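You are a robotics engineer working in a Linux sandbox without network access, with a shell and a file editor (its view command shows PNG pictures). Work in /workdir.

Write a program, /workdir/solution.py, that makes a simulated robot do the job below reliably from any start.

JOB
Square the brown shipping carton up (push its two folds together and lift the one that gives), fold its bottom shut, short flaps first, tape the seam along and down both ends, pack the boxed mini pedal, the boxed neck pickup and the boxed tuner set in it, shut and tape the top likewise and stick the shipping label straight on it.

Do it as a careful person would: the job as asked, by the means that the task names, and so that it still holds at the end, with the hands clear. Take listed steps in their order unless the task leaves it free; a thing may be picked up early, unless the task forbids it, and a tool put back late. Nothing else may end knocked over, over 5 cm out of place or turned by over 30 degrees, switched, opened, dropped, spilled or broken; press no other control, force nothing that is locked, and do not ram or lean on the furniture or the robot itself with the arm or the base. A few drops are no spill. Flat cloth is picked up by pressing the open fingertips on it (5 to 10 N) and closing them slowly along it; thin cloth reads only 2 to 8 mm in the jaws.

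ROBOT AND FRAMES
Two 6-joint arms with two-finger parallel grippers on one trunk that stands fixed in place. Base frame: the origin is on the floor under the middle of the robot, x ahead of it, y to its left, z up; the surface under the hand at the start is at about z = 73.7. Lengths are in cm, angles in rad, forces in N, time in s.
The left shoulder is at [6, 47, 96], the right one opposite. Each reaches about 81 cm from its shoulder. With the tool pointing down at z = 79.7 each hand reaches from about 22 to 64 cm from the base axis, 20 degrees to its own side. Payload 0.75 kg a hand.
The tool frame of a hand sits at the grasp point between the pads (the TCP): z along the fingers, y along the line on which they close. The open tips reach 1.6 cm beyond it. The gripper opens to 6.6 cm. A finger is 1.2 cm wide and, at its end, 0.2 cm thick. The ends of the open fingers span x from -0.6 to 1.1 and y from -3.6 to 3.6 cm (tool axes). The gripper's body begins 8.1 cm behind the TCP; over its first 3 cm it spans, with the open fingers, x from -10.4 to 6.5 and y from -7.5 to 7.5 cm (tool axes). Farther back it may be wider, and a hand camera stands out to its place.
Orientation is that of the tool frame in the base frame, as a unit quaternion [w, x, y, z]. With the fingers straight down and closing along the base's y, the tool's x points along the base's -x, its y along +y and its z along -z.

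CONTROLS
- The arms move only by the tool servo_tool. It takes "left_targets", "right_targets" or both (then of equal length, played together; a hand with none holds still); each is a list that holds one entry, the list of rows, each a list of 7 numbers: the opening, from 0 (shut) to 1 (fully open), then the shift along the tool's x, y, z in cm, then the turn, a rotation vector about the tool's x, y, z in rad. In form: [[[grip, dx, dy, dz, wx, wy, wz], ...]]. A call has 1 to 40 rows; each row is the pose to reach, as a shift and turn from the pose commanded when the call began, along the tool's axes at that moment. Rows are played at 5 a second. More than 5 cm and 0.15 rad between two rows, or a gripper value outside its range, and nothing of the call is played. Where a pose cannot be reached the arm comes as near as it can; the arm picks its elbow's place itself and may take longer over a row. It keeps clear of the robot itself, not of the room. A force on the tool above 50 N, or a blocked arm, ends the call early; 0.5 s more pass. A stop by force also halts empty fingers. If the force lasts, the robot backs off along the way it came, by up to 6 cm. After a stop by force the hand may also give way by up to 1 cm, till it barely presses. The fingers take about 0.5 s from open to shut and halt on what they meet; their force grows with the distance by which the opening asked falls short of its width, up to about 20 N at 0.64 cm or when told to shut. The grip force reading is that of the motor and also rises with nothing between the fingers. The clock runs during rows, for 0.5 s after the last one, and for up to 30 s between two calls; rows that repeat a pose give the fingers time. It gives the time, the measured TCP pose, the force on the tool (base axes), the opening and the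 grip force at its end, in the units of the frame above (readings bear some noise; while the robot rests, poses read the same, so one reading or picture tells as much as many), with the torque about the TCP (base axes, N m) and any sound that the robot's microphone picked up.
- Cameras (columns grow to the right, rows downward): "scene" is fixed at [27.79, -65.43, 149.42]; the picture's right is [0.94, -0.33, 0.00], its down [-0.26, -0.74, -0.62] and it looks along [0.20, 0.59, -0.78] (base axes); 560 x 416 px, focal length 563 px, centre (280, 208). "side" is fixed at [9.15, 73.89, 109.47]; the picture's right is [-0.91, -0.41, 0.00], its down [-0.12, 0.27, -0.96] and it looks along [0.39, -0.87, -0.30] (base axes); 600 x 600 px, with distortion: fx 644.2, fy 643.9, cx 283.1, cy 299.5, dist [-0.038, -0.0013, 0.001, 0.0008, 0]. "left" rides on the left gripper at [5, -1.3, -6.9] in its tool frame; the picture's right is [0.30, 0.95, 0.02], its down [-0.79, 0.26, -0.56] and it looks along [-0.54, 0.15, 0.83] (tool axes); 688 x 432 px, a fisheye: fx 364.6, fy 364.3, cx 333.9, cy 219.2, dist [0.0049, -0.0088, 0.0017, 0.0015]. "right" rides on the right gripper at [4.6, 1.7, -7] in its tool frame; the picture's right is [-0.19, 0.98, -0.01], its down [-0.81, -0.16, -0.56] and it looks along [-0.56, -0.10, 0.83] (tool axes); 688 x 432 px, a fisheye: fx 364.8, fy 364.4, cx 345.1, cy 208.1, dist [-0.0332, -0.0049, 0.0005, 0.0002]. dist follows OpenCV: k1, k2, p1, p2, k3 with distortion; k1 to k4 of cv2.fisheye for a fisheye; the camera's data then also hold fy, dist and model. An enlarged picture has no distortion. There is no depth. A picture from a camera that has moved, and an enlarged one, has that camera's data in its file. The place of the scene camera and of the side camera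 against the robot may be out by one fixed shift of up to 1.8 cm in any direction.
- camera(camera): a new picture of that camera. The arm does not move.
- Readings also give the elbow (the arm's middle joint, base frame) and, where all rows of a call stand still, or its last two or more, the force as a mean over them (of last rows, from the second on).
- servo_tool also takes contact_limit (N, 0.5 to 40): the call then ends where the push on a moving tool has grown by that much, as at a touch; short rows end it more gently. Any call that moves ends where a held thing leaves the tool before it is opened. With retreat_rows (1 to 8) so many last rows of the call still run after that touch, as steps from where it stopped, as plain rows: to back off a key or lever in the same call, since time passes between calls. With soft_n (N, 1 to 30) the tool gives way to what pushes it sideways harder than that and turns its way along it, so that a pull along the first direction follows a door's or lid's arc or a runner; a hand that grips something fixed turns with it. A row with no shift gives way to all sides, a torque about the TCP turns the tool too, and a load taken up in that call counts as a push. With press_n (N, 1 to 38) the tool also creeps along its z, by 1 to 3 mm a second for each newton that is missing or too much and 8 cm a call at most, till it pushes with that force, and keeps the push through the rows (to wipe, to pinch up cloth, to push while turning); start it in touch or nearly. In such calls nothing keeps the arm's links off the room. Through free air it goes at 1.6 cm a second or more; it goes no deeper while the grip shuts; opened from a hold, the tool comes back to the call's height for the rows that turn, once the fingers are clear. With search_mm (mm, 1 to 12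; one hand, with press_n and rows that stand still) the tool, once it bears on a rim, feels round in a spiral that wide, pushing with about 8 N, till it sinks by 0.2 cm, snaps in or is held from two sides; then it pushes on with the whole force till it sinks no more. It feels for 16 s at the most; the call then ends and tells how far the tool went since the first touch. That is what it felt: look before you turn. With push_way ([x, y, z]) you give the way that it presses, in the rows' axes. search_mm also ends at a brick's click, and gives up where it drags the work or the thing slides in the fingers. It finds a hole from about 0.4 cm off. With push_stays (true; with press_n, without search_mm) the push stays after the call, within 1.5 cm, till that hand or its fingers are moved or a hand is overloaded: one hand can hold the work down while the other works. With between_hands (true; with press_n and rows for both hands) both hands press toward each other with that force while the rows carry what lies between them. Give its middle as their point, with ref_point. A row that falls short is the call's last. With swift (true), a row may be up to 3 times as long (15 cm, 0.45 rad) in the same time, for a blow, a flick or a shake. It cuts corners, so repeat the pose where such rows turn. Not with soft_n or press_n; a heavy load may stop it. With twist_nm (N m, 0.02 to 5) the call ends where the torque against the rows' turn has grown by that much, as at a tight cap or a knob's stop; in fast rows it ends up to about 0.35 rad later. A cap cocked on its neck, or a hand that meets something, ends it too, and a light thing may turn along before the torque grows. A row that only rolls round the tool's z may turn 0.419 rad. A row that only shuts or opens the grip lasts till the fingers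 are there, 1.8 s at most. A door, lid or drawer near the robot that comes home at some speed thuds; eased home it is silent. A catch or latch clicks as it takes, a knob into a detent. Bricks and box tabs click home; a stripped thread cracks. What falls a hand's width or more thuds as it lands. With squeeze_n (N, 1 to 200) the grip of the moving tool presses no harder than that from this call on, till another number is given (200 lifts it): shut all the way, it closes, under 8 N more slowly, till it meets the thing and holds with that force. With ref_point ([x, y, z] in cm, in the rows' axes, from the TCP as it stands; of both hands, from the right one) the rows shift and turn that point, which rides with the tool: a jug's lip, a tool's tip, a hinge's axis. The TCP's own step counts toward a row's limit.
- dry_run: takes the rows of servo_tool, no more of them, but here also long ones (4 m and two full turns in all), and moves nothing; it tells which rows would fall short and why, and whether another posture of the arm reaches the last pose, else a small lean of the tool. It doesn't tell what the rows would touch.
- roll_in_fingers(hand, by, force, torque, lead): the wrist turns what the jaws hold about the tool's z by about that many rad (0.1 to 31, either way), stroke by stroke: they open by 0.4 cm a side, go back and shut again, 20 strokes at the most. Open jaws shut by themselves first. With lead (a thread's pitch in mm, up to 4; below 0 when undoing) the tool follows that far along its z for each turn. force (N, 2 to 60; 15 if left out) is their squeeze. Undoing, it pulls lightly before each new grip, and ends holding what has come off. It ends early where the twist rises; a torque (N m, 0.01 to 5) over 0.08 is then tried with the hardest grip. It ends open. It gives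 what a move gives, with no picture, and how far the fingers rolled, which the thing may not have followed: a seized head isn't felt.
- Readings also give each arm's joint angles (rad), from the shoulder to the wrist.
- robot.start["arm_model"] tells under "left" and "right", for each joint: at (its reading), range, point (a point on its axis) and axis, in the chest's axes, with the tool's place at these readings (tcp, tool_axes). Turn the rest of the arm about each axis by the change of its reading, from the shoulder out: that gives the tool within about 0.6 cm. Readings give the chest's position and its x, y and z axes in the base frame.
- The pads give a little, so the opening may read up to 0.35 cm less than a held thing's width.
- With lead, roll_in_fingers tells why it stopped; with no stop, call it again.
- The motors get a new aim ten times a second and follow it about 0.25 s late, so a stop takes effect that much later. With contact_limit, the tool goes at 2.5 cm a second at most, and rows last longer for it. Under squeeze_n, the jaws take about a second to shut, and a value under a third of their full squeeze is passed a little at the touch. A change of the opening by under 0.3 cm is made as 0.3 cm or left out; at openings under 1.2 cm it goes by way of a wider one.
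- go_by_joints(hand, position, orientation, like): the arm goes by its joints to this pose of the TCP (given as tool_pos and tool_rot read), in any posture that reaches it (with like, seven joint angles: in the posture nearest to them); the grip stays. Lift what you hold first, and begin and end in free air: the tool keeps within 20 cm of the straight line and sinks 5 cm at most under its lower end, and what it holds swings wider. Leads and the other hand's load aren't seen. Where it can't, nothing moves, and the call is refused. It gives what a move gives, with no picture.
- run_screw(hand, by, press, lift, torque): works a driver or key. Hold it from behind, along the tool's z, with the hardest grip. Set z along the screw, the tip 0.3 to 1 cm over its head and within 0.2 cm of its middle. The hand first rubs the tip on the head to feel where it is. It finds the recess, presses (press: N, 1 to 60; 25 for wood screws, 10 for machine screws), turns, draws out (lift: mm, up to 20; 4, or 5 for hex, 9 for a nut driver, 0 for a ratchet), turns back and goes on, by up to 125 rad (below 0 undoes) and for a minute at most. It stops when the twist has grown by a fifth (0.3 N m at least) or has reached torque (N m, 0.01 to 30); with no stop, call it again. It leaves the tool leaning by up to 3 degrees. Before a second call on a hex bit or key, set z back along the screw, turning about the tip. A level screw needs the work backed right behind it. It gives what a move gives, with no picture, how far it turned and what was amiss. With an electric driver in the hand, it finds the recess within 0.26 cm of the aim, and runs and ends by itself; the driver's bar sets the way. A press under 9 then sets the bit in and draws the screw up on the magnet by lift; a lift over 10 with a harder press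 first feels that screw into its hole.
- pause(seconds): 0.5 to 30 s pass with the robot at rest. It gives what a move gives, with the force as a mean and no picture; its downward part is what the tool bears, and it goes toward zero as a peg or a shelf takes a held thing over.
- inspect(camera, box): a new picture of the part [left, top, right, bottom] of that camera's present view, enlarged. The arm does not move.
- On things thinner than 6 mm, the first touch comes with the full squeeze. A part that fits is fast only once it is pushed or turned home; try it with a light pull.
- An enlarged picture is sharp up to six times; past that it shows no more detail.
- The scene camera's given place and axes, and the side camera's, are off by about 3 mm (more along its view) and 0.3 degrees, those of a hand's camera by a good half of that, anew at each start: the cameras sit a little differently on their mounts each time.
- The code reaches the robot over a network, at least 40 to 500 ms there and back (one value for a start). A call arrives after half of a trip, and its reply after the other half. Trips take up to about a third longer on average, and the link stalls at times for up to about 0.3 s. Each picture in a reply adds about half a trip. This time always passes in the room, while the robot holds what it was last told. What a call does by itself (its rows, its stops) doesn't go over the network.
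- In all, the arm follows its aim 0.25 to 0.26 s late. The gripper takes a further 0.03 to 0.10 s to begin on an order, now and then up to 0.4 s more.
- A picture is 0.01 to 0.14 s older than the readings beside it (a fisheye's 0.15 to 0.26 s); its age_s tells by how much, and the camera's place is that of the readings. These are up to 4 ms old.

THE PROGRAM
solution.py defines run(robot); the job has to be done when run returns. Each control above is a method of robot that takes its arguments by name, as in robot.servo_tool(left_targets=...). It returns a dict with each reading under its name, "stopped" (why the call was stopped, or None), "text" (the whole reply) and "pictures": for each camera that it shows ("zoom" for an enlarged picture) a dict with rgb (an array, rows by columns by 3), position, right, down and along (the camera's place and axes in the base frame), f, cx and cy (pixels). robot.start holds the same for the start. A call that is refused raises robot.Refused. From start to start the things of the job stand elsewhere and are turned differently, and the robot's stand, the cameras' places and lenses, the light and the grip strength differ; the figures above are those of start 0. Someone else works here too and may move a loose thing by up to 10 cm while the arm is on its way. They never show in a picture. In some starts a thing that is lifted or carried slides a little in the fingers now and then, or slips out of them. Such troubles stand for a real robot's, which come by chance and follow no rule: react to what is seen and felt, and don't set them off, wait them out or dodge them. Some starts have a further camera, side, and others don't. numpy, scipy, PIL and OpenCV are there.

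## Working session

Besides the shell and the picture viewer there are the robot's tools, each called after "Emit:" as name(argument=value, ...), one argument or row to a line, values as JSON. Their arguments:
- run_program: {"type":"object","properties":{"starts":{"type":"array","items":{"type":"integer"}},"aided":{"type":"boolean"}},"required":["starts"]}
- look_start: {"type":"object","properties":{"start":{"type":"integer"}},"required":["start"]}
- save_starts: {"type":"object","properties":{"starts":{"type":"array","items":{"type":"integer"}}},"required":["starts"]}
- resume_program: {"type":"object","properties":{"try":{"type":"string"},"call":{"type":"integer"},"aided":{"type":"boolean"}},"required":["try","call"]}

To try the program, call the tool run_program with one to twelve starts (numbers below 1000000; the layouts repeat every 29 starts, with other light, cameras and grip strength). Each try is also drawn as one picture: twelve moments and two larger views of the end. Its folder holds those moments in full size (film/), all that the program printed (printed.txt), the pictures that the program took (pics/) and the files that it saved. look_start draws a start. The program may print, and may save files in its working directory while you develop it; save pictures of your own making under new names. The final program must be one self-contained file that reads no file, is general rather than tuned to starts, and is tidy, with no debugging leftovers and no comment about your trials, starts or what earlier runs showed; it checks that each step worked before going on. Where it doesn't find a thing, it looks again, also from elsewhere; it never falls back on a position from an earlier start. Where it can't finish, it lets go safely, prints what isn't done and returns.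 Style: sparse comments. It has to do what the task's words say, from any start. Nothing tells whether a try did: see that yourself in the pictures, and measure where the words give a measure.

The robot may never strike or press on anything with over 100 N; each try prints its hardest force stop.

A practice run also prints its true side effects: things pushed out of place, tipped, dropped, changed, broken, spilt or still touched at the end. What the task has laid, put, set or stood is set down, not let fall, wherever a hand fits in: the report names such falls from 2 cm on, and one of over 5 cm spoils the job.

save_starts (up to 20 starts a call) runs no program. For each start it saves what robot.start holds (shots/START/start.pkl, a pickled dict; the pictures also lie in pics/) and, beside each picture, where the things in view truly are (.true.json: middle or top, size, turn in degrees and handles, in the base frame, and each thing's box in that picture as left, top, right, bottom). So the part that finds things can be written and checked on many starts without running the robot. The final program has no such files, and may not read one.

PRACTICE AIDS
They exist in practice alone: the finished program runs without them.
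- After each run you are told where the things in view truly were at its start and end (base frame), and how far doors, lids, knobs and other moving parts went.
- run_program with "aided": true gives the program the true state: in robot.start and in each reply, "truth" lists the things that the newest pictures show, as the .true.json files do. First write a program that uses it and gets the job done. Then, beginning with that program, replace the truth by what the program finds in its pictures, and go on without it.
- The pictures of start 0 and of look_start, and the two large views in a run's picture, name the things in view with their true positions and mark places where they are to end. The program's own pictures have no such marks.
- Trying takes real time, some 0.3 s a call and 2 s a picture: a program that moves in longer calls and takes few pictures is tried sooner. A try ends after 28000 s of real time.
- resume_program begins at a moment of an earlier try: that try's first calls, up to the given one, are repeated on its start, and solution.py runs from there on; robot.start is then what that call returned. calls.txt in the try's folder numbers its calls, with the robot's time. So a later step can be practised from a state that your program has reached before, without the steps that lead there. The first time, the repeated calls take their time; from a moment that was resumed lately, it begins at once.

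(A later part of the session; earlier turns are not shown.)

```bash
cd /workdir && cat src/e_job.py
```

```text
# ---------------------------------------------------------------- the job

LONG, SHORT, WALL, FLAP, BOARD = 24.0, 17.0, 10.1, 8.55, 0.36
END, SIDE = LONG / 2 + BOARD, SHORT / 2 + BOARD
BOXES = {"mini pedal": vec(10.8, 5.5, 4.2), "neck pickup": vec(10.0, 5.2, 3.6), "tuner set": vec(11.2, 5.0, 3.8)}
ROLLER, ROLLER_RADIUS, HANDLE = vec(14.1, -5, 0), 1.25, vec(-5.2, -1.75, -1.0)
HANGING = Rz(-PI / 2) @ Ry(PI / 2)
JAWS = 6.6


def outline(x0, x1, y0, y1, step=1.0):
    corners = np.array([(x0, y0, 0), (x1, y0, 0), (x1, y1, 0), (x0, y1, 0), (x0, y0, 0)], float)
    return np.concatenate([np.linspace(a, b, int(norm(b - a) / step) + 2) for a, b in zip(corners, corners[1:])])


def gap_to(frame, size, points):
    """The least distance, seen from above, between a box and some points."""
    return norm(np.maximum(np.abs(frame.local(points)[:, :2]) - size[:2] / 2, 0)).min()


def hinged(hinge, degrees, radius, lift):
    """A point over a flap that is folded inward from upright: its distance from the middle, and its height."""
    a = rad(degrees)
    return vec(hinge - radius * np.sin(a) + lift * np.cos(a), radius * np.cos(a) + lift * np.sin(a))


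class Job:
    SURVEY = [((28, 16, 110), 0, 0), ((40, 16, 106), -1.3, 0), ((46, 30, 104), -1.7, -0.05), ((38, 34, 94), -1.5, 0.7),
              ((30, 34, 108), -0.8, 0.15), ((26, 46, 108), 0, 0.1), ((36, 26, 104), 0.9, -0.1), ((42, 15, 100), 0, -0.1)]
    HOME = vec(40, -6)

    def __init__(self, robot):
        self.body = Body(robot)
        self.left, self.right = self.arms = self.body.arms
        self.move, self.travel, self.look = self.body.move, self.body.travel, self.body.look
        self.table = 74.0
        self.boxes, self.carton, self.rim = {}, None, FLAP + WALL

    def spot(self, xy, yaw=0.0, height=0.0):
        return Frame(vec(*xy[:2], self.table + height), Rz(yaw))

    def both(self, goal):
        return {arm: goal(arm.side) for arm in self.arms}

    def survey(self):
        for arm in self.arms:
            self.body.jump(arm, arm.solve(arm.aim.p + UP, DOWN))
        views = []
        for p, azimuth, tilt in self.SURVEY:
            self.move(self.both(lambda s: Goal(vec(1, s, 1) * p, pointing(s * azimuth, tilt), 1.0)),
                      20.0, swing=True, hold=3)
            views += [self.look(arm) for arm in self.arms]
            if p[1] > 40:
                views.append(self.look("scene"))
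        self.views = views
        return calibrate(self.body, views, self.table + 2)

    def feel_bench(self, goals):
        """Lowers the fingertips from their goals till they touch; gives the height that each arm reads there."""
        heights = {}
        for depth in np.arange(0, 2.0, 0.2):
            self.move({a: g._replace(p=g.p - depth * UP) for a, g in goals.items() if a not in heights}, 3.0)
            heights.update({a: a.tip[2] - self.table for a in goals if a.lag[2] < -0.28})
            if len(heights) == len(goals):
                return heights
        raise Failed("the bench was not felt")

    # ------------------------------------------------------------ the three boxes

    def box_grasp(self, frame, size):
        """The most upright hold across a box that the left arm can reach."""
        leans = sorted(((t, s) for t in np.arange(0, 0.71, 0.1) for s in np.arange(-0.4, 0.41, 0.1)),
                       key=lambda lean: lean[0] + 3 * abs(lean[1]))
        outward = np.arctan2(*(frame.p - self.left.shoulder)[1::-1])
        azimuth = outward + wrap(frame.yaw - outward, PI)
        for tilt, sideways in leans:
            goal = tip_at(frame.at(0, 0, size[2] / 2 - 2.4), Rz(azimuth) @ Rx(sideways) @ pointing(0, tilt), 1.0)
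            if self.left.shortfall(goal.p + 1.5 * unit(goal.p - self.left.shoulder), goal.R) < 0.05:
                return goal
        raise Failed("a box is out of reach")

    def take_box(self, name):
        """Lifts a box; gives its frame in the tool's axes."""
        arm, size = self.left, BOXES[name]
        for _ in range(4):
            frame = self.see_box(name)
            goal = self.box_grasp(frame, size)
            self.travel({arm: goal._replace(p=goal.p + 5 * UP)}, self.table + 12)
            goal = goal._replace(p=goal.p + arm.lag * vec(1, 1, 0))
            self.move({arm: goal._replace(p=goal.p + 1.6 * UP)}, 6.0)
            if arm.lag[2] > -0.5 and self.move({arm: goal}, 6.0):
                self.move({arm: Goal(grip=0.0)}, hold=4, squeeze_n=10)
                held = arm.now
                arm.weight = 1.5
                self.move({arm: Goal(goal.p + 7 * UP)}, 8.0)
                if abs(arm.gap - size[1]) < 0.6:
                    middle = (frame.p - held.p) @ held.R * vec(1, 0, 1)
                    up = unit(UP @ held.R * vec(1, 0, 1))
                    return Frame(middle, np.c_[np.cross(Y, up), Y, up])
                self.move({arm: Goal(goal.p)}, 6.0)
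            self.let_go(arm, 8)
        raise Failed(f"the {name} could not be picked up")

    def let_go(self, arm, rise, grip=1.0):
        arm.weight, arm.balance, arm.contact = 0.0, np.zeros(3), TIP
        self.move({arm: Goal(grip=grip, push=NO_PUSH)}, hold=2)
        self.move({arm: Goal(arm.aim.p + rise * UP)}, 10.0)

    @staticmethod
    def holding(frame, held, push=NO_PUSH):
        """The goal that brings a held thing to a frame."""
        R = frame.R @ held.R.T
        return Goal(frame.p - R @ held.p, R, None, push)

    def clear_bench(self):
        """Moves aside the boxes that lie where the carton and the hands need room."""
        flat = self.carton
        swept = [self.spot(flat.p[:2] + u * (self.HOME - flat.p[:2]), (1 - u) * flat.yaw) for u in (0, 0.33, 0.66, 1)]
        needed = np.concatenate(
            [f.world(level_grid(np.linspace(-14, 14, 15), np.linspace(-29, 12, 15), 0).reshape(-1, 3)) for f in swept]
            + [f.world(outline(-2.5, 2.5, 12, 15.5)) for f in swept]
            + [[swept[-1].p + 17.5 * Rz(a)[:, 0] for a in np.arange(0, 2 * PI, 0.1)]])
        for name, size in BOXES.items():
            if gap_to(self.boxes[name], size, needed) > 1.0:
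                continue
            others = [self.boxes[n].world(outline(-s[0] / 2, s[0] / 2, -s[1] / 2, s[1] / 2))
                      for n, s in BOXES.items() if n != name]
            taken = np.concatenate([needed, self.label.world(outline(-9, 10, -7.5, 7.5))] + others)
            held = self.take_box(name)
            place = self.parking_place(size, taken)
            self.travel({self.left: self.holding(place._replace(p=place.p + 2 * UP), held)}, self.table + 13)
            self.move({self.left: self.holding(place, held)}, 4.0)
            self.let_go(self.left, 8)
            self.boxes[name] = place

    def parking_place(self, size, taken):
        places = [self.spot((x, y), yaw, size[2] / 2) for x in range(34, 50, 2) for y in range(14, 50, 2)
                  for yaw in (-PI / 2, -PI / 4, 0)]
        return min(places, key=lambda f: 30 * max(0, 2.5 - gap_to(f, size, taken)) + 0.1 * f.p[1]
                   + self.clutter(f, size))

    # ------------------------------------------------------------ squaring up

    def square_up(self):
        """Pushes the two folds together, lifts the right one, and bends the tube past square so that it stays."""
        for left_height, right_height in ((0.24, 0.96), (0.2, 1.1), (0.3, 0.85)):
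            flat = self.see_flat()
            floor = dict.fromkeys(self.arms, 0.0)

            def poke(arm, y, z, force=(0, 0), tilt=0.3, frame=flat):
                return tip_at(frame.at(0, y, z + floor[arm]), frame.R @ Rx(-arm.side * tilt) @ DOWN, 0.0,
                              frame.R @ vec(0, *force), vec(0, -0.2 * arm.side, 1.6))

            def folds(angle, force, frame=flat, slack=0.0):
                lean = np.interp(angle, [55, 93], [0.3, 0.76])
                y, z = -LONG / 2 - SHORT * np.cos(rad(angle)), right_height + SHORT * (np.sin(rad(angle)) - 0.035)
                way = unit(vec(LONG / 2 - y, -z))
                return {self.left: poke(self.left, LONG / 2 + slack, left_height, (-force * way[0], 0), lean, frame),
                        self.right: poke(self.right, y - slack, z, force * way, min(lean, 0.55), frame)}

            self.travel({self.left: poke(self.left, 13.2, 2), self.right: poke(self.right, -30.2, 2)}, self.table + 12)
            felt = self.feel_bench({self.left: poke(self.left, 13.2, 0.2), self.right: poke(self.right, -30.2, 0.2)})
            floor = {arm: height - 0.06 for arm, height in felt.items()}
            self.move(folds(2, 0, slack=1.2), 2.5)
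            self.move(folds(2, 0, slack=0.4), 2.5)
            floor = {arm: height + np.clip(arm.lag[2], -0.2, 0.2) for arm, height in floor.items()}
            self.follow([folds(2, 0, slack=0.3), folds(2, 5), folds(9, 7)], 2.5)
            for force in (10, 13, 16, 19):
                self.move(folds(9, force), 2.5)
                print(force, T['left wall']['now'], felt.values(), [(a.tip[2]-self.table).round(2) for a in self.arms], norm(self.left.tip - self.right.tip))
            self.follow([folds(20, 9), folds(35, 6)], 5.0)
            if abs(norm(self.left.tip - self.right.tip) - 39.3) < 1.0 and self.opened():
                break
            self.follow([folds(8, 5), folds(2, 4), folds(2, 0, slack=1.5)], 5.0)
        else:
            raise Failed("the carton would not open")
        home = self.spot(self.HOME - (0, 8))
        self.follow([folds(45, 6), folds(55, 6)] + [folds(angle, 6, home) for angle in (55, 68, 80, 93)], 6.0)

        def corner(angle, force):
            return poke(self.right, -LONG / 2 - SHORT * np.cos(rad(angle)), BOARD + SHORT * np.sin(rad(angle)),
                        (0, -force), 0.45, home)

        self.move({self.right: corner(96, 15)}, 4.0)
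        self.move({self.left: [poke(self.left, y, z, tilt=0.76, frame=home) for y, z in ((12.7, 0.6), (15, 6), (32, 20))]}, 10.0)
        self.move({self.right: [corner(*step) for step in ((103, 14), (111, 12), (120, 10), (128, 9), (135, 9))]}, 6.0, hold=2)
        self.move({self.right: [corner(angle, 5) for angle in (125, 115, 105, 95, 87)]}, 6.0)
        self.move({self.right: [poke(self.right, y, z, tilt=0.55, frame=home) for y, z in ((-13.5, 19.5), (-20, 24))]}, 8.0)

    def follow(self, steps, speed, **options):
        return self.move({arm: [step[arm] for step in steps] for arm in steps[0]}, speed, **options)

    # ------------------------------------------------------------ turning the carton

    def clasp(self, frame, roll, half, pitch, force=0.0):
        """Goals for two open hands that hold the carton between their fingertips."""
        return self.both(lambda s: tip_at(frame.at(0, s * half, 0), frame.R @ Ry(roll) @ pointing(-s * PI / 2, PI / 2 - pitch),
                                          1.0, -s * force * frame.R[:, 1]))

    def stand_up(self):
        """Stands the lying tube on its top flaps."""
        lying = self.see_carton("lying")
        grip, high = self.spot(lying.p, lying.yaw, 12.6), self.spot(self.HOME + (2, 0), 0, 22.5)
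        end = self.spot(self.HOME + (12.6 - SIDE, 0), 0, FLAP + WALL / 2)
        self.travel(self.clasp(grip, PI / 2, END + 4, 0), self.table + 24)
        self.follow([self.clasp(grip, PI / 2, END + 0.3, 0), self.clasp(grip, PI / 2, END, 0, 6)], 5.0)
        self.follow([self.clasp(high, roll, END, 0, 6) for roll in (PI / 2, PI)], 10.0)
        self.follow([self.clasp(end._replace(p=end.p + 2 * UP), PI, END, -0.15, 6)], 8.0)
        self.follow([self.clasp(end, PI, END, -0.15, 6), self.clasp(end, PI, END + 0.3, -0.15),
                     self.clasp(end, PI, END + 4, -0.15)], 4.0)

    def turn_over(self):
        """Turns the carton from its top flaps onto its taped bottom."""
        carton = self.see_carton("shut")
        grip, high = self.spot(carton.p, carton.yaw, 12.0), self.spot(self.HOME + (2, 0), 0, 20.5)
        end = self.spot(self.HOME + (2, 0), 0, self.rim + BOARD - 12.0)
        self.travel(self.clasp(grip, PI, SIDE + 4, -0.45), self.table + 26)
        self.follow([self.clasp(grip, PI, SIDE + 0.3, -0.45), self.clasp(grip, PI, SIDE, -0.45, 7)], 5.0)
        self.follow([self.clasp(high, roll, SIDE, pitch, 7)
                     for roll, pitch in ((PI, -0.3), (0.75 * PI, -0.15), (PI / 2, 0), (PI / 4, 0.15), (0, 0.3))], 10.0)
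        self.follow([self.clasp(end._replace(p=end.p + 2 * UP), 0, SIDE, 0.6, 7)], 8.0)
        self.follow([self.clasp(end, 0, SIDE, 0.6, 7), self.clasp(end, 0, SIDE + 0.3, 0.6),
                     self.clasp(end._replace(p=end.p + 2 * UP), 0, SIDE + 4, 0.6)], 4.0)
        self.rim = BOARD + WALL

    def swivel(self, carton, target):
        """Pinches the upright long flap on the right and slides the carton to the target."""
        lean = 0.35 * (carton.yaw + target.yaw > 0.8)

        def pinch(u, rise, grip):
            frame = self.spot(carton.p + u * (target.p - carton.p), carton.yaw + u * (target.yaw - carton.yaw))
            return Goal(frame.at(0, BOARD / 2 - SIDE, self.rim + rise), frame.R @ pointing(0, lean), grip, NO_PUSH)

        self.travel({self.right: pinch(0, 12.5, 0.8)}, self.table + self.rim + 13)
        self.move({self.right: pinch(0, 5.5, 0.8)}, 8.0)
        self.move({self.right: Goal(grip=0.0)}, hold=3, squeeze_n=200)
        self.move({self.right: [pinch(u, 5.7, 0.0) for u in np.linspace(0, 1, 13)]}, 8.0)
        self.let_go(self.right, 7.5, 0.6)

    # ------------------------------------------------------------ flaps

    def fold_short_flaps(self, carton, last):
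        """Both hands bend the short flaps past level and hold them there, since they spring back."""
        top = self.spot(carton.p, wrap(carton.yaw + PI / 2, PI), self.rim - BOARD)

        def bend(angle, radius=6.0, off=0.0):
            y, z = hinged(END - BOARD / 2 + off, angle, radius, 0.5)
            tilt = np.interp(angle, [0, 80, 125, 160], [1.2, 0.52, 0.5, 0.25])
            return self.both(lambda s: tip_at(top.at(0, s * y, z), top.R @ pointing(-s * PI / 2, tilt), 0.8))

        self.travel(bend(0, off=4), top.p[2] + 13)
        self.follow([bend(angle) for angle in np.linspace(0, last, 12)], 7.0, hold=15)
        self.follow([bend(angle) for angle in np.linspace(last, 50, 6)] + [bend(20, 8)], 12.0)

    def trap_short_flaps(self, carton):
        """Each hand holds a short flap down with one finger; the other fingers lay the near long flap over both."""
        top = self.spot(carton.p, wrap(carton.yaw + PI / 2, PI), self.rim)

        def fingers(x, z, roll=0.0, gap=JAWS, y=8.5, outer=False):
            return self.both(lambda s: tip_at(top.at(-x, s * y, z), top.R @ Ry(roll) @ pointing(-s * PI / 2, 0.68),
                                              gap / JAWS, -2 * UP, TIP + (-s if outer else s) * gap / 2 * Y))

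        def press(angle, roll):
            return fingers(*hinged(SIDE - BOARD / 2, angle, 6.2, 0.6), roll, outer=True)

        self.move(fingers(3.7, 7, y=14))
        self.follow([fingers(3.7, 2), fingers(3.7, -0.3)], 5.0)
        for step in [fingers(3.7, -0.3, roll, gap) for roll, gap in ((0.3, JAWS), (0.6, JAWS), (0.85, 4.8))]+[press(45, 0.65), press(60, 0.4), press(75, 0.2), press(92, 0)]:
            self.follow([step], 3.0)
        self.move({self.left: Goal()}, hold=12)
        self.follow([press(60, 0), fingers(3.7, 9, y=15)], 8.0)

    def fold_long_flaps(self, carton):
        """Folds both long flaps down and leaves the left hand on them, one finger either side of the seam."""
        top = self.spot(carton.p, carton.yaw, self.rim)
        straddle = top.R @ pointing(-0.45, 0.6)

        def left(angle, force=0.0):
            return tip_at(top.at(-3, *hinged(SIDE - BOARD / 2, angle, 6, 0.7)), straddle, 0.0, -force * UP)

        def right(angle, off=0.0, force=0.0):
            y, z = hinged(SIDE - BOARD / 2 + off, angle, 6, 0.6)
            return tip_at(top.at(0, -y, z), top.R @ pointing(PI / 2, 1.15), 0.5, -force * UP)

        self.travel({self.left: left(0), self.right: right(0, 4)}, top.p[2] + 12)
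        for angle in range(0, 91, 15):
            self.move({self.left: left(max(angle, 30)), self.right: right(angle)}, 6.0)
        self.move({self.left: left(90, 6), self.right: right(90, force=6)}, 6.0)
        self.check_flaps()
        self.move({self.left: [tip_at(top.at(-3, 2.7 * (1 - u), 1.2), straddle, u) for u in (0, 0.25, 0.5, 0.75, 1.0)]}, 3.0)
        self.move({self.left: tip_at(top.at(-3, 0, 0.7), straddle, 1.0, -12 * UP)}, 3.0)
        self.move({self.right: [Goal(self.right.aim.p + top.R @ vec(0, -d, d), push=NO_PUSH) for d in (2, 14)]})
```

```bash
cd /workdir && cat dev/hook.py dev/e.py mk.py out.sh tail.sh; cat src/c_view.py
```

```text
import pickle, zlib, time, builtins, traceback
np.set_printoptions(precision=2,suppress=True,linewidth=200)
_f=open('out.txt','w')
def print(*a):
    _f.write(' '.join(str(x) for x in a)+'\n'); _f.flush()
T={}; MARKS={}
class Cnt:
    def __init__(s,r,n): s._r=r; s.n=n; s.Refused=r.Refused; s.start=r.start; s.last=r.start; s.see(r.start)
    def see(s,r):
        for t in r.get('truth',[]): T[t['name'].replace('brown shipping carton ','')]=t
    def __getattr__(s,k):
        f=getattr(s._r,k)
        def g(**kw):
            s.n+=1
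            try: r=f(**kw)
            except s.Refused as e: print('  REFUSED',k,str(e)[:200]); raise
            s.see(r)
            if 'clock' in r and 'left_tool_pos' in r:
                s.last=r
                extra=[l[:170] for l in r['text'].split('\n') if not l.startswith(('left_','right_','clock','chest','left joints','right joints','stops so far','stopped','heard: rip'))]
                if extra: print('  !',s.n,extra)
                if r['stopped']: print('  STOP',s.n,r['stopped'][:110])
            return r
        return g
_between=Arm.between; _clip=[0]
def between(s,a,b,u,swing):
    if u==1:
        d=s.shortfall(b.p,b.R,s.bend)
        if d>.3 and _clip[0]!=ROB.n: _clip[0]=ROB.n; print('  CLIP',ROB.n,s.name,round(d,1),s.solve(b.p,b.R,s.bend))
        assert d<7
    return _between(s,a,b,u,swing)
Arm.between=between
class _P(pickle.Pickler):
    def persistent_id(s,o):
        if o is ROB: return 'ROB'
        if isinstance(o,type) and globals().get(o.__name__) is o and o.__module__==Arm.__module__: return o.__name__
class _U(pickle.Unpickler):
    def persistent_load(s,k): return globals().get(k)
def dumps(o):
    import io; f=io.BytesIO(); _P(f).dump(o); return zlib.compress(f.getvalue(),1)
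def loads(b):
    import io; return _U(io.BytesIO(zlib.decompress(b))).load()
def mark(job,tag=''):
    MARKS[ROB.n]=dumps((job,T)); pickle.dump(MARKS,open('cl.pkl','wb')); print('== mark',tag,ROB.n,'t',ROB.last.get('clock'))
def begin(robot):
    global ROB
    ROB=Cnt(robot,RES['n'] if RES else 0)
    if RES:
        job,t=loads(bytes.fromhex(RES['s'])); T.update({**t,**T}); return job
def ctruth(tag=''):
    c=T.get('brown shipping carton',{})
    print(tag,'carton',c.get('centre'),c.get('yaw'),c.get('tilt'),' '.join(''.join(w[0] for w in n.split())+'=%g'%round(t['now']) for n,t in sorted(T.items()) if abs(t.get('now',0))>1.9 and n not in('back wall','right wall')))
def ef(b): return ' '.join(f"{a.name[0]} lag={a.lag.round(1)} F={a.force.round()}" for a in b.arms)
def t_table(): return T['brown shipping carton']['foot_top_z'][0] if 'boxed mini pedal' not in T else T['boxed mini pedal']['foot_top_z'][0]
def t_flat(z):
    c=T['brown shipping carton']; return Frame(vec(*c['centre'][:2],z),Rz(rad(c['yaw']+90)))
def t_stand(z):
    f,k,l,r=[vec(*T[n]['centre']) for n in('brown shipping carton','back wall','left wall','right wall')]
    return Frame(vec(*((f+k)/2)[:2],z),Rz(np.arctan2(*(r-l)[1::-1])))
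def t_gun(ref):
    g=T['red tape gun']; c=vec(*g['centre']); u=unit(vec(-9.35,-1.8,0)); w=unit(vec(*g['handles'][0])-c)
    R=rot(np.arange(0,6.283,.003)[:,None]*w)@rot(unit(np.cross(u,w)+1e-9)*np.arccos(np.clip(u@w,-1,1)))
    e=(np.degrees(np.arccos(np.clip(R[:,2,2],-1,1)))-g['tilt'])**2+wrap(np.degrees(np.arctan2(R[:,1,0],R[:,0,0]))-g['yaw'],360)**2*(1-R[:,2,0]**2)+.002*np.degrees(norm(rotvec(R.transpose(0,2,1)@ref)))**2
    return Frame(c,R[e.argmin()])
DATA=[]
def record(j,kind,views):
    pickle.dump(dumps(dict(kind=kind,views=views,T=T,table=j.table,rim=j.rim,n=ROB.n)),open('d_%03d_%s.pkl'%(ROB.n,kind),'wb'))
def t_box(n,z):
    t=T['boxed '+n]; return Frame(vec(*t['centre']),Rz(rad(t['yaw'])))
def d_first(j):
    j.table=z=t_table(); j.carton=t_flat(z); j.boxes={n:t_box(n,z) for n in BOXES}
    t=T['shipping label']; j.label=Frame(vec(*t['centre']),Rz(rad(t['yaw']+90))); j.gun=t_gun(np.eye(3)); record(j,'survey',j.views); j.views=None
def d_box(j,n):
    f=j.boxes[n]; az=np.arctan2(*(f.p-j.left.shoulder)[1::-1])
    j.travel({j.left:gaze(f.p,az,.3+max(0,norm(f.p-j.left.shoulder)-60)*.04,24)},j.table+14); j.move({j.left:Goal()},hold=1); record(j,'box',[j.look(j.left)])
    j.boxes[n]=t_box(n,j.table); return j.boxes[n]
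def d_flat(j):
    c=j.carton; j.travel(j.both(lambda s:gaze(c.at(0,-8.5+10*s,0),-s*1.2,.45,32)),j.table+14); j.move({j.left:Goal()},hold=1); record(j,'flat',[j.look(a) for a in j.arms])
    j.carton=t_flat(j.table); return j.carton
def d_carton(j,kind):
    h=9 if kind=='lying' else j.rim-3
    j.travel(j.both(lambda s:gaze(vec(*j.HOME,j.table+h),-s*1.1,.7,40)),j.table+h+14); j.move({j.left:Goal()},hold=1); record(j,kind,[j.look(a) for a in (*j.arms,'scene')])
    j.carton=t_flat(j.table) if kind=='lying' else t_stand(j.table); ctruth(kind); return j.carton
Job.see_box=d_box; Job.see_flat=d_flat; Job.see_carton=d_carton
Job.clutter=lambda j,f,s: max(0,f.p[1]-27)*.3
Job.opened=lambda j: (print('opened?',T['left wall']['now'],norm(j.left.tip-j.right.tip)),T['left wall']['now']>15)[1]
Job.check_flaps=lambda j: (ctruth('long'),print(ef(j.body)))
def trace(j):
    f=Body.play
    def play(s,*a,**k):
        r=f(s,*a,**k); c=T['brown shipping carton']
        if TR[0]: print(ROB.n,c['centre'],c['yaw'],c['tilt'],' '.join(''.join(w[0] for w in n.split())+'=%g'%round(t['now']) for n,t in sorted(T.items()) if abs(t.get('now',0))>4 and n not in('back wall','right wall')),*[a.lag.round(1) for a in s.arms])
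        return r
    Body.play=play
TR=[1]
def run(robot):
  try:
    j=begin(robot); trace(j)
    j.trap_short_flaps(j.carton); mark(j,'trap'); TR[0]=0
    assert T['front bottom flap']['now']>22
    c=j.see_carton('half'); j.swivel(j.spot(c.p,c.yaw+PI),j.spot(j.HOME)); mark(j,'swivel')
    c=j.see_carton('half'); TR[0]=1; j.fold_long_flaps(j.spot(c.p,wrap(c.yaw,PI))); mark(j,'long')
  except Exception: print(traceback.format_exc()[-200:])
import sys,pickle,glob,os
res=None
src=''.join(open(f).read() for f in sorted(glob.glob('src/*.py')))
if sys.argv[1:]==['final']: open('solution.py','w').write(src.rstrip()+'\n'); sys.exit()
if len(sys.argv)>2:
    a=sys.argv[1]; d=glob.glob('runs/%03d_*'%int(a) if a.isdigit() else 'runs/'+a)[0]; n=int(sys.argv[2])
    cl=pickle.load(open(d+'/cl.pkl','rb')); res={'n':n,'s':cl[n].hex()}
open('solution.py','w').write('RES=%r\n'%res+src+open('dev/hook.py').read()+open('dev/e.py').read())
#!/bin/bash
D=$(ls -d runs/* | tail -1); N=$(basename $D | cut -d_ -f1)
for d in runs/${N}_*; do echo "# $d"; cut -c1-${2:-170} $d/out.txt | head -${1:-45}; done
#!/bin/bash
# usage: tail.sh n cols height
D=$(ls -d runs/* | tail -1); python3 dev/mont.py $2 $3 $(ls $D/pics/*.png | tail -$1)
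# ---------------------------------------------------------------- pictures and calibration

class View:
    """One picture with the place and the lens of its camera."""

    def __init__(self, picture, arm):
        self.rgb, self.arm = picture["rgb"], arm
        u, _, vt = np.linalg.svd(np.array([picture["right"], picture["down"], picture["along"]], float).T)
        self.told = np.array(picture["position"], float), u @ vt
        self.focal = vec(picture["f"], picture.get("fy", picture["f"]))
        self.centre = vec(picture["cx"], picture["cy"]) - 0.5
        self.fisheye = np.array(picture["dist"], float) if picture.get("model") == "fisheye" else None
        if arm:
            self.reading = arm.reading.copy()

    def place(self, scene_error):
        p, R = self.told
        error = scene_error
        if self.arm:
            told_p, told_R = self.arm.links(self.reading)[2:]
            true_p, true_R = self.arm.pose(self.reading + self.arm.offset)
            p, R, error = true_p + true_R @ told_R.T @ (p - told_p), true_R @ told_R.T @ R, self.arm.mount
        self.p, self.R = p + R @ error[:3], R @ rot(error[3:])

    def stretch(self, angle):
        k, a2 = self.fisheye, angle * angle
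        return 1 + a2 * (k[0] + a2 * (k[1] + a2 * (k[2] + a2 * k[3])))

    def project(self, points):
        d = (points - self.p) @ self.R
        if self.fisheye is None:
            scale = 1 / np.maximum(d[..., 2], 1e-3)
        else:
            r = np.hypot(d[..., 0], d[..., 1]) + 1e-9
            angle = np.minimum(np.arctan2(r, d[..., 2]), 1.5)
            scale = angle * self.stretch(angle) / r
        return d[..., :2] * scale[..., None] * self.focal + self.centre

    def rays(self, pixels):
        xy = (pixels - self.centre) / self.focal
        r = norm(xy) + 1e-9
        angle = np.arctan(r)
        if self.fisheye is not None:
            for _ in range(10):
                angle = r / self.stretch(angle)
        return np.concatenate([xy * (np.sin(angle) / r)[..., None], np.cos(angle)[..., None]], -1) @ self.R.T

    def shows(self, pixels):
        height, width = self.rgb.shape[:2]
        inside = (pixels > 3).all(-1) & (pixels < [width - 4, height - 4]).all(-1)
        return inside if self.fisheye is None else inside & (norm(pixels - self.centre) < 340)

    def sample(self, points, image=None):
        """The picture's values at a grid of points in the room, and which of them it shows."""
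        pixels = self.project(points).astype(np.float32)
        return cv2.remap(self.rgb if image is None else image, pixels, None, cv2.INTER_LINEAR), self.shows(pixels)


def level_grid(xs, ys, z):
    x, y = np.meshgrid(xs, ys, indexing="ij")
    return np.stack([x, y, np.full_like(x, z)], -1)


def matched_rays(views, z):
    """Pairs of rays from different pictures to the same feature of the bench."""
    grid = level_grid(np.arange(18, 85, 0.1), np.arange(-70, 70, 0.1), z)
    sift, found = cv2.SIFT_create(1800, contrastThreshold=0.015), []
    for view in views:
        grey, shown = view.sample(grid, cv2.cvtColor(view.rgb, cv2.COLOR_RGB2GRAY))
        keys, codes = sift.detectAndCompute(grey, shown.astype(np.uint8))
        places = grid[0, 0] + 0.1 * np.array([(k.pt[1], k.pt[0], 0) for k in keys]).reshape(-1, 3)
        found.append((places, codes, unit(places - view.p) @ view.R))
    pairs = []
    for i, (places_i, codes_i, rays_i) in enumerate(found):
        for j, (places_j, codes_j, rays_j) in enumerate(found[:i]):
            if min(len(places_i), len(places_j)) < 10 or norm(views[i].p - views[j].p) < 4:
                continue
            good = [a for a, b in cv2.BFMatcher().knnMatch(codes_i, codes_j, 2)
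                    if a.distance < 0.72 * b.distance and norm(places_i[a.queryIdx] - places_j[a.trainIdx]) < 12]
            if len(good) > 5:
                pairs += [(i, j, rays_i[m.queryIdx], rays_j[m.trainIdx]) for m in good[::1 + len(good) // 80]]
    if len(pairs) < 200:
        raise Failed("the cameras could not be calibrated")
    return [np.array(column) for column in zip(*pairs)]


def calibrate(body, views, z):
    """Bundle adjustment: finds the arms' joint offsets and the cameras' true places."""
    first, second, rays_a, rays_b = matched_rays(views, z)
    arm_spread = [0.012, 0.008, 0.008, 0.05, 0.04, 0.04] + [0.8] * 3 + [0.12] * 3 + [0.002] * 3
    spread = np.r_[arm_spread * 2, [1.0] * 3, [0.004] * 3, ([0.04] * 3 + [0.002] * 3) * len(views)]

    def cameras(x):
        for arm, e in zip(body.arms, x[:30].reshape(2, 15)):
            arm.q = arm.q + e[:6] - arm.offset
            arm.offset, arm.shift, arm.mount = e[:6], e[6:9], e[9:]
        body.scene_error = x[30:36]
        for view, e in zip(views, x[36:].reshape(-1, 6)):
            view.place(body.scene_error)
            if view.arm:
                view.p, view.R = view.p + e[:3], rot(e[3:]) @ view.R
        return np.array([v.p for v in views]), np.array([v.R for v in views])

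    def misses(a, b, base):
        return (np.cross(a, b) * base).sum(1) / np.hypot(norm(np.cross(a, base)), norm(np.cross(b, base))) / 0.002

    def tool_errors():
        usual = [arm.solve(vec(40, 12 * arm.side, 85), DOWN) for arm in body.arms]
        return sum(arm.pose(q)[0] - arm.links(q - arm.offset)[2] for arm, q in zip(body.arms, usual)) / 0.2

    x, index = np.zeros(len(spread)), np.arange(len(first))[:, None]
    for turn in range(18):
        ps, Rs = cameras(x)
        anchor = tool_errors()
        chain, anchor_slope = np.eye(6 * len(views), len(x), 36), np.zeros((3, len(x)))
        chain[np.repeat([v.arm is None for v in views], 6)] = 0
        for k in range(36):
            moved_p, moved_R = cameras(x + 1e-5 * np.eye(len(x))[k])
            chain[:, k] = np.c_[moved_p - ps, rotvec(moved_R @ Rs.transpose(0, 2, 1))].ravel() / 1e-5
            anchor_slope[:, k] = (tool_errors() - anchor) / 1e-5
        a, b = np.einsum("nij,nj->ni", Rs[first], rays_a), np.einsum("nij,nj->ni", Rs[second], rays_b)
        base = ps[first] - ps[second]
        miss, slope = misses(a, b, base), np.zeros((len(a), len(views), 6))
        for k, e in enumerate(1e-5 * np.eye(3)):
            shifted = misses(a, b, base + e) - miss
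            slope[index, np.c_[first, second], k] = np.c_[shifted, -shifted]
            slope[index, np.c_[first, second], k + 3] = np.c_[misses(a + np.cross(e, a), b, base) - miss,
                                                              misses(a, b + np.cross(e, b), base) - miss]
        slope = slope.reshape(len(a), -1) @ chain / 1e-5
        weight = (1 + (miss / max(1.5, 30 * 0.7**turn))**2)**-2
        x = x - np.linalg.solve((slope.T * weight) @ slope + anchor_slope.T @ anchor_slope + np.diag(spread**-2.0),
                                slope.T @ (weight * miss) + anchor_slope.T @ anchor + x / spread**2)
    cameras(x)
    return np.mean(np.abs(miss) < 1.5)
```

View /workdir/start0/pics/000_scene.png

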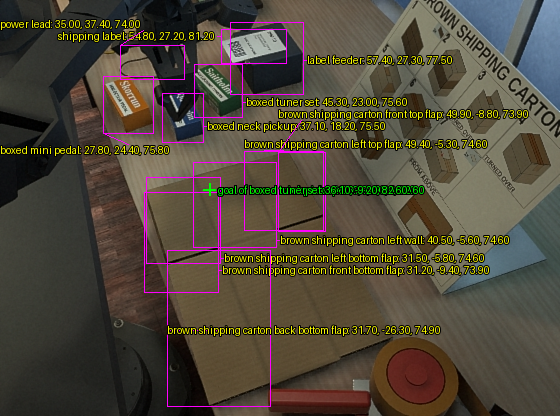

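```bash
cd /workdir && ls runs | tr '\n' ' '; nproc; free -g; cat dev/lib1.py | sed -n 1,170p | cut -c1-220 | tail -90; ls runs/053_start0 runs/030_start0
```

```text
002_start0 003_start2 004_start0 005_start1 006_start0 007_start16 008_start16 009_start2 010_start2 011_start3 012_start3 013_start3 014_start3 015_start2 016_start2 017_start2 018_start2 019_start2 020_start2 021_start2 022_start2 023_start2 024_start2 025_start2 026_start2 027_start2 028_start2 029_start2 030_start2 031_start2 032_start2 033_start2 034_start2 035_start2 036_start2 036_start5 037_start2 038_start0 038_start18 038_start3 038_start7 039_start0 039_start16 039_start2 040_start0 040_start2 041_start0 042_start0 043_start0 044_start0 045_start0 046_start0 047_start0 048_start0 049_start0 050_start0 051_start0 052_start0 053_start0 2
               total        used        free      shared  buff/cache   available
Mem:               3           0           3           0           0           3
Swap:              0           0           0
            def pose(h,u):
                p=cur[h][0]+(tg[h][0]-cur[h][0])*u
                R=fk(h,qs[h][0]+(qs[h][1]-qs[h][0])*u)[1] if free else cur[h][1]@rv(lg(cur[h][1].T@tg[h][1])*u)
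                q=ik(h,p,R); p2,R2=fk(h,np.clip(q,LO+.02,HI-.02))
                return p2,R2,np.linalg.norm(p2-p)+20*np.linalg.norm(lg(R2.T@R))
            while True:
                seg={h:[pose(h,i/n) for i in range(n+1)] for h in paths}
                if all(np.linalg.norm(lg(a[1].T@c[1]))<.148 and np.linalg.norm(a[0]-c[0])<4.9 for h in paths for a,c in zip(seg[h],seg[h][1:])) or n>200: break
                n+=1+n//6
            for h in paths:
                rows[h]+=[(p,R,tg[h][2]) for p,R,_ in seg[h][1:]]
                if max(x[2] for x in seg[h])>.2: print('  CLIP',h,round(max(x[2] for x in seg[h]),1),'end',round(seg[h][-1][2],1),qs[h][1])
            cur=tg
        for h in rows: rows[h]+=[rows[h][-1]]*hold
        N=len(rows[h])
        for i in range(0,N,40):
            a={h+'_targets':[[[float(x) for x in (g,*(s.R[h].T@(p-s.p[h])),*lg(s.R[h].T@R))] for p,R,g in rows[h][i:i+40]]] for h in rows}
            s.last=s.note(s.r.servo_tool(**a,**kw)); p0=dict(s.p)
            for h in rows: s.p[h],s.R[h],s.g[h]=rows[h][min(N,i+40)-1]
            extra=[l for l in s.last['text'].split('\n') if not l.startswith(('left_','right_','clock','chest','left joints','right joints','stops so far','stopped'))]
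            if extra: print('  !',extra)
            if s.last['stopped']:
                print('  STOP',s.last['stopped'][:100])
                for h in rows:
                    if "row's line" in s.last['stopped']:
                        P=np.array([p0[h]]+[r[0] for r in rows[h][i:i+40]]); Q=np.concatenate([np.linspace(P[j],P[j+1],20) for j in range(len(P)-1)])
                        j=np.argmin(np.linalg.norm(Q-s.mp(h),axis=1)); s.p[h]=Q[j]; s.R[h]=rows[h][i+j//20][1]
                    else: s.sync(h)
                return False
            if 'press_n' not in kw: s.log.append({h:(s.p[h],s.R[h],s.q(h),s.last[h+'_contact_force'],s.last[h+'_moment'],s.mp(h),s.mR(h)) for h in rows}); pickle.dump(s.log,open('log.pkl','wb'))
        return True
    def touch(s,h,d=(0,0,-1),far=4,st=0.3):
        d=V(*d); lag=[]; F=[]; start=s.p[h]
        for i in range(int(far/st)):
            lag.append((s.p[h]-s.mp(h))@d); F.append(-V(*s.last[h+'_contact_force'])@d)
            if len(lag)>1 and (lag[-1]-min(lag[-3:])>0.35 and F[-1]-min(F[-3:])>2 or F[-1]-min(F[-3:])>8): break
            s.go(**{h:(s.p[h]+d*st,)})
        print('touch',h,np.array(lag),np.array(F))
    def settle(s,n=1,**tg):
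        for i in range(n):
            s.go(**{h:(s.p[h]+V(*t[0])-s.mp(h),t[1]@s.mR(h).T@s.R[h]) for h,t in tg.items()})
    def st(s,tag,*hs):
        for h in hs: print(f"{tag} t={s.last['clock']} {h} p={s.mp(h)} err={s.mp(h)-s.p[h]} rerr={np.degrees(lg(s.mR(h)@s.R[h].T)).round(1)} F={s.last[h+'_contact_force']} gap={s.last[h+'_finger_gap']} gf={s.last[h+'_fin
    def carton(s,tag=''):
        c=s.T.get('brown shipping carton',{})
        print(tag,'carton',c.get('centre'),c.get('yaw'),c.get('tilt'),' '.join(''.join(w[0] for w in n.split())+'=%g'%t['now'] for n,t in sorted(s.T.items()) if abs(t.get('now',0))>1.9 and n not in('back wall','right wal
_f=open('out.txt','w')
def print(*a):
    _f.write(' '.join(str(x) for x in a)+'\n'); _f.flush()
def gunpose(b):
    g=b.T['red tape gun']; c=V(*g['centre']); hd=V(*g['handles'][0])-c; best=[]
    u=unit(V(-9.35,-1.8,0)); w=unit(hd); R0=rv(unit(np.cross(u,w)+1e-9)*np.arccos(np.clip(u@w,-1,1)))
    ref=getattr(b,'Gref',DOWN.T); ref=b.mR('right')@ref
    for a in np.arange(0,6.283,.005):
        R=rv(w*a)@R0; e=(np.degrees(np.arccos(R[2,2]))-g['tilt'])**2+((np.degrees(np.arctan2(R[1,0],R[0,0]))-g['yaw']+180)%360-180)**2*(1-R[2,0]**2)+.002*np.degrees(np.linalg.norm(lg(R.T@ref)))**2
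        best.append((e,a))
    return c,rv(w*min(best)[1])@R0
def gun(b,tag=''):
    c,G=gunpose(b); R=b.mR('right')
    print(tag,'roller',c+G@V(14.1,-5,0),'gx',G[:,0],'grip at',G.T@(b.mp('right')-c),'slip',np.degrees(lg(R.T@G@getattr(b,'Gref',DOWN.T).T)).round(),'F',b.last['right_contact_force'],'gap',b.last['right_finger_gap'])
    return c,G
def zoom(b,c,P,r):
    p=b.pic0[c]; d=V(*P)-p['position']; z=d@p['along']; u=p['cx']+p['f']*(d@p['right'])/z; v=p['cy']+p['f']*(d@p['down'])/z; k=p['f']*r/z; H,W=p['rgb'].shape[:2]
    return b.cam(c,[max(0,u-k),max(0,v-k*.75),min(W,u+k),min(H,v+k*.75)])
def chk(h,P):
    for p in P if isinstance(P,list) else [P]:
        q=ik(h,V(*p[0]),p[1]); print('ik',h,q,'' if q is not None and (q>LO).all() and (q<HI).all() else 'BAD')
def resync(b,h):
    q=Rot.from_matrix(b.R[h]).as_quat(); b.last=b.note(b.r.go_by_joints(hand=h,position=[float(x) for x in b.p[h]],orientation=[float(x) for x in (q[3],*q[:3])]))
def stand(b):
    T=b.T; f=V(*T['brown shipping carton']['centre']); k=V(*T['back wall']['centre']); l=V(*T['left wall']['centre']); r=V(*T['right wall']['centre'])
    return (f+k)/2,np.arctan2(*(r-l)[1::-1])

def ef(b):
    return ' '.join(f"{h[0]} e={(b.mp(h)-b.p[h]).round(1)} F={np.round(b.last[h+'_contact_force'])}" for h in('left','right'))
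HG=np.array([[0,0,-1.],[1,0,0],[0,-1,0]]).T
def cf(b,z=73.7+18.95):
    C,a=stand(b); C[2]=z; return C,Rz(a)
def roller(b,*p,n=1,step=1.5,lean=None):
    for i in range(n):
        C,A=cf(b); c,G=gunpose(b); r=c+G@V(14.1,-5,0)
        D=np.eye(3) if lean is None else A@Ry(-lean)@HG@G.T
        b.go(right=(C+A@V(*p)+D@(b.p['right']-r),D@b.R['right']),step=step,rstep=.06); rep(b,p)
def rep(b,tag):
    C,A=cf(b); c,G=gunpose(b); print(tag,'roller',(A.T@(c+G@V(14.1,-5,0)-C)).round(1),'rot',np.degrees(lg(A.T@G@HG.T)).round(),'C',C[:2].round(1),ef(b))
def gmove(b,d,lean=0,tag='',step=.7,**kw):
    c,G=gunpose(b); r=c+G@V(14.1,-5,0); C,A=cf(b); D=A@Ry(-lean)@A.T; m=b.mp('right')
    b.go(right=(b.p['right']+D@(m-r)-(m-r)+A@V(*d),D@b.R['right']),step=step,rstep=.05,**kw); rep(b,tag)
def rpos(b):
    C,A=cf(b); c,G=gunpose(b); return A.T@(c+G@V(14.1,-5,0)-C)
runs/053_start0:
calls.txt
cl.pkl
film
film.png
out.txt
printed.txt
solution.pyls: cannot access 'runs/030_start0': No such file or directory
```

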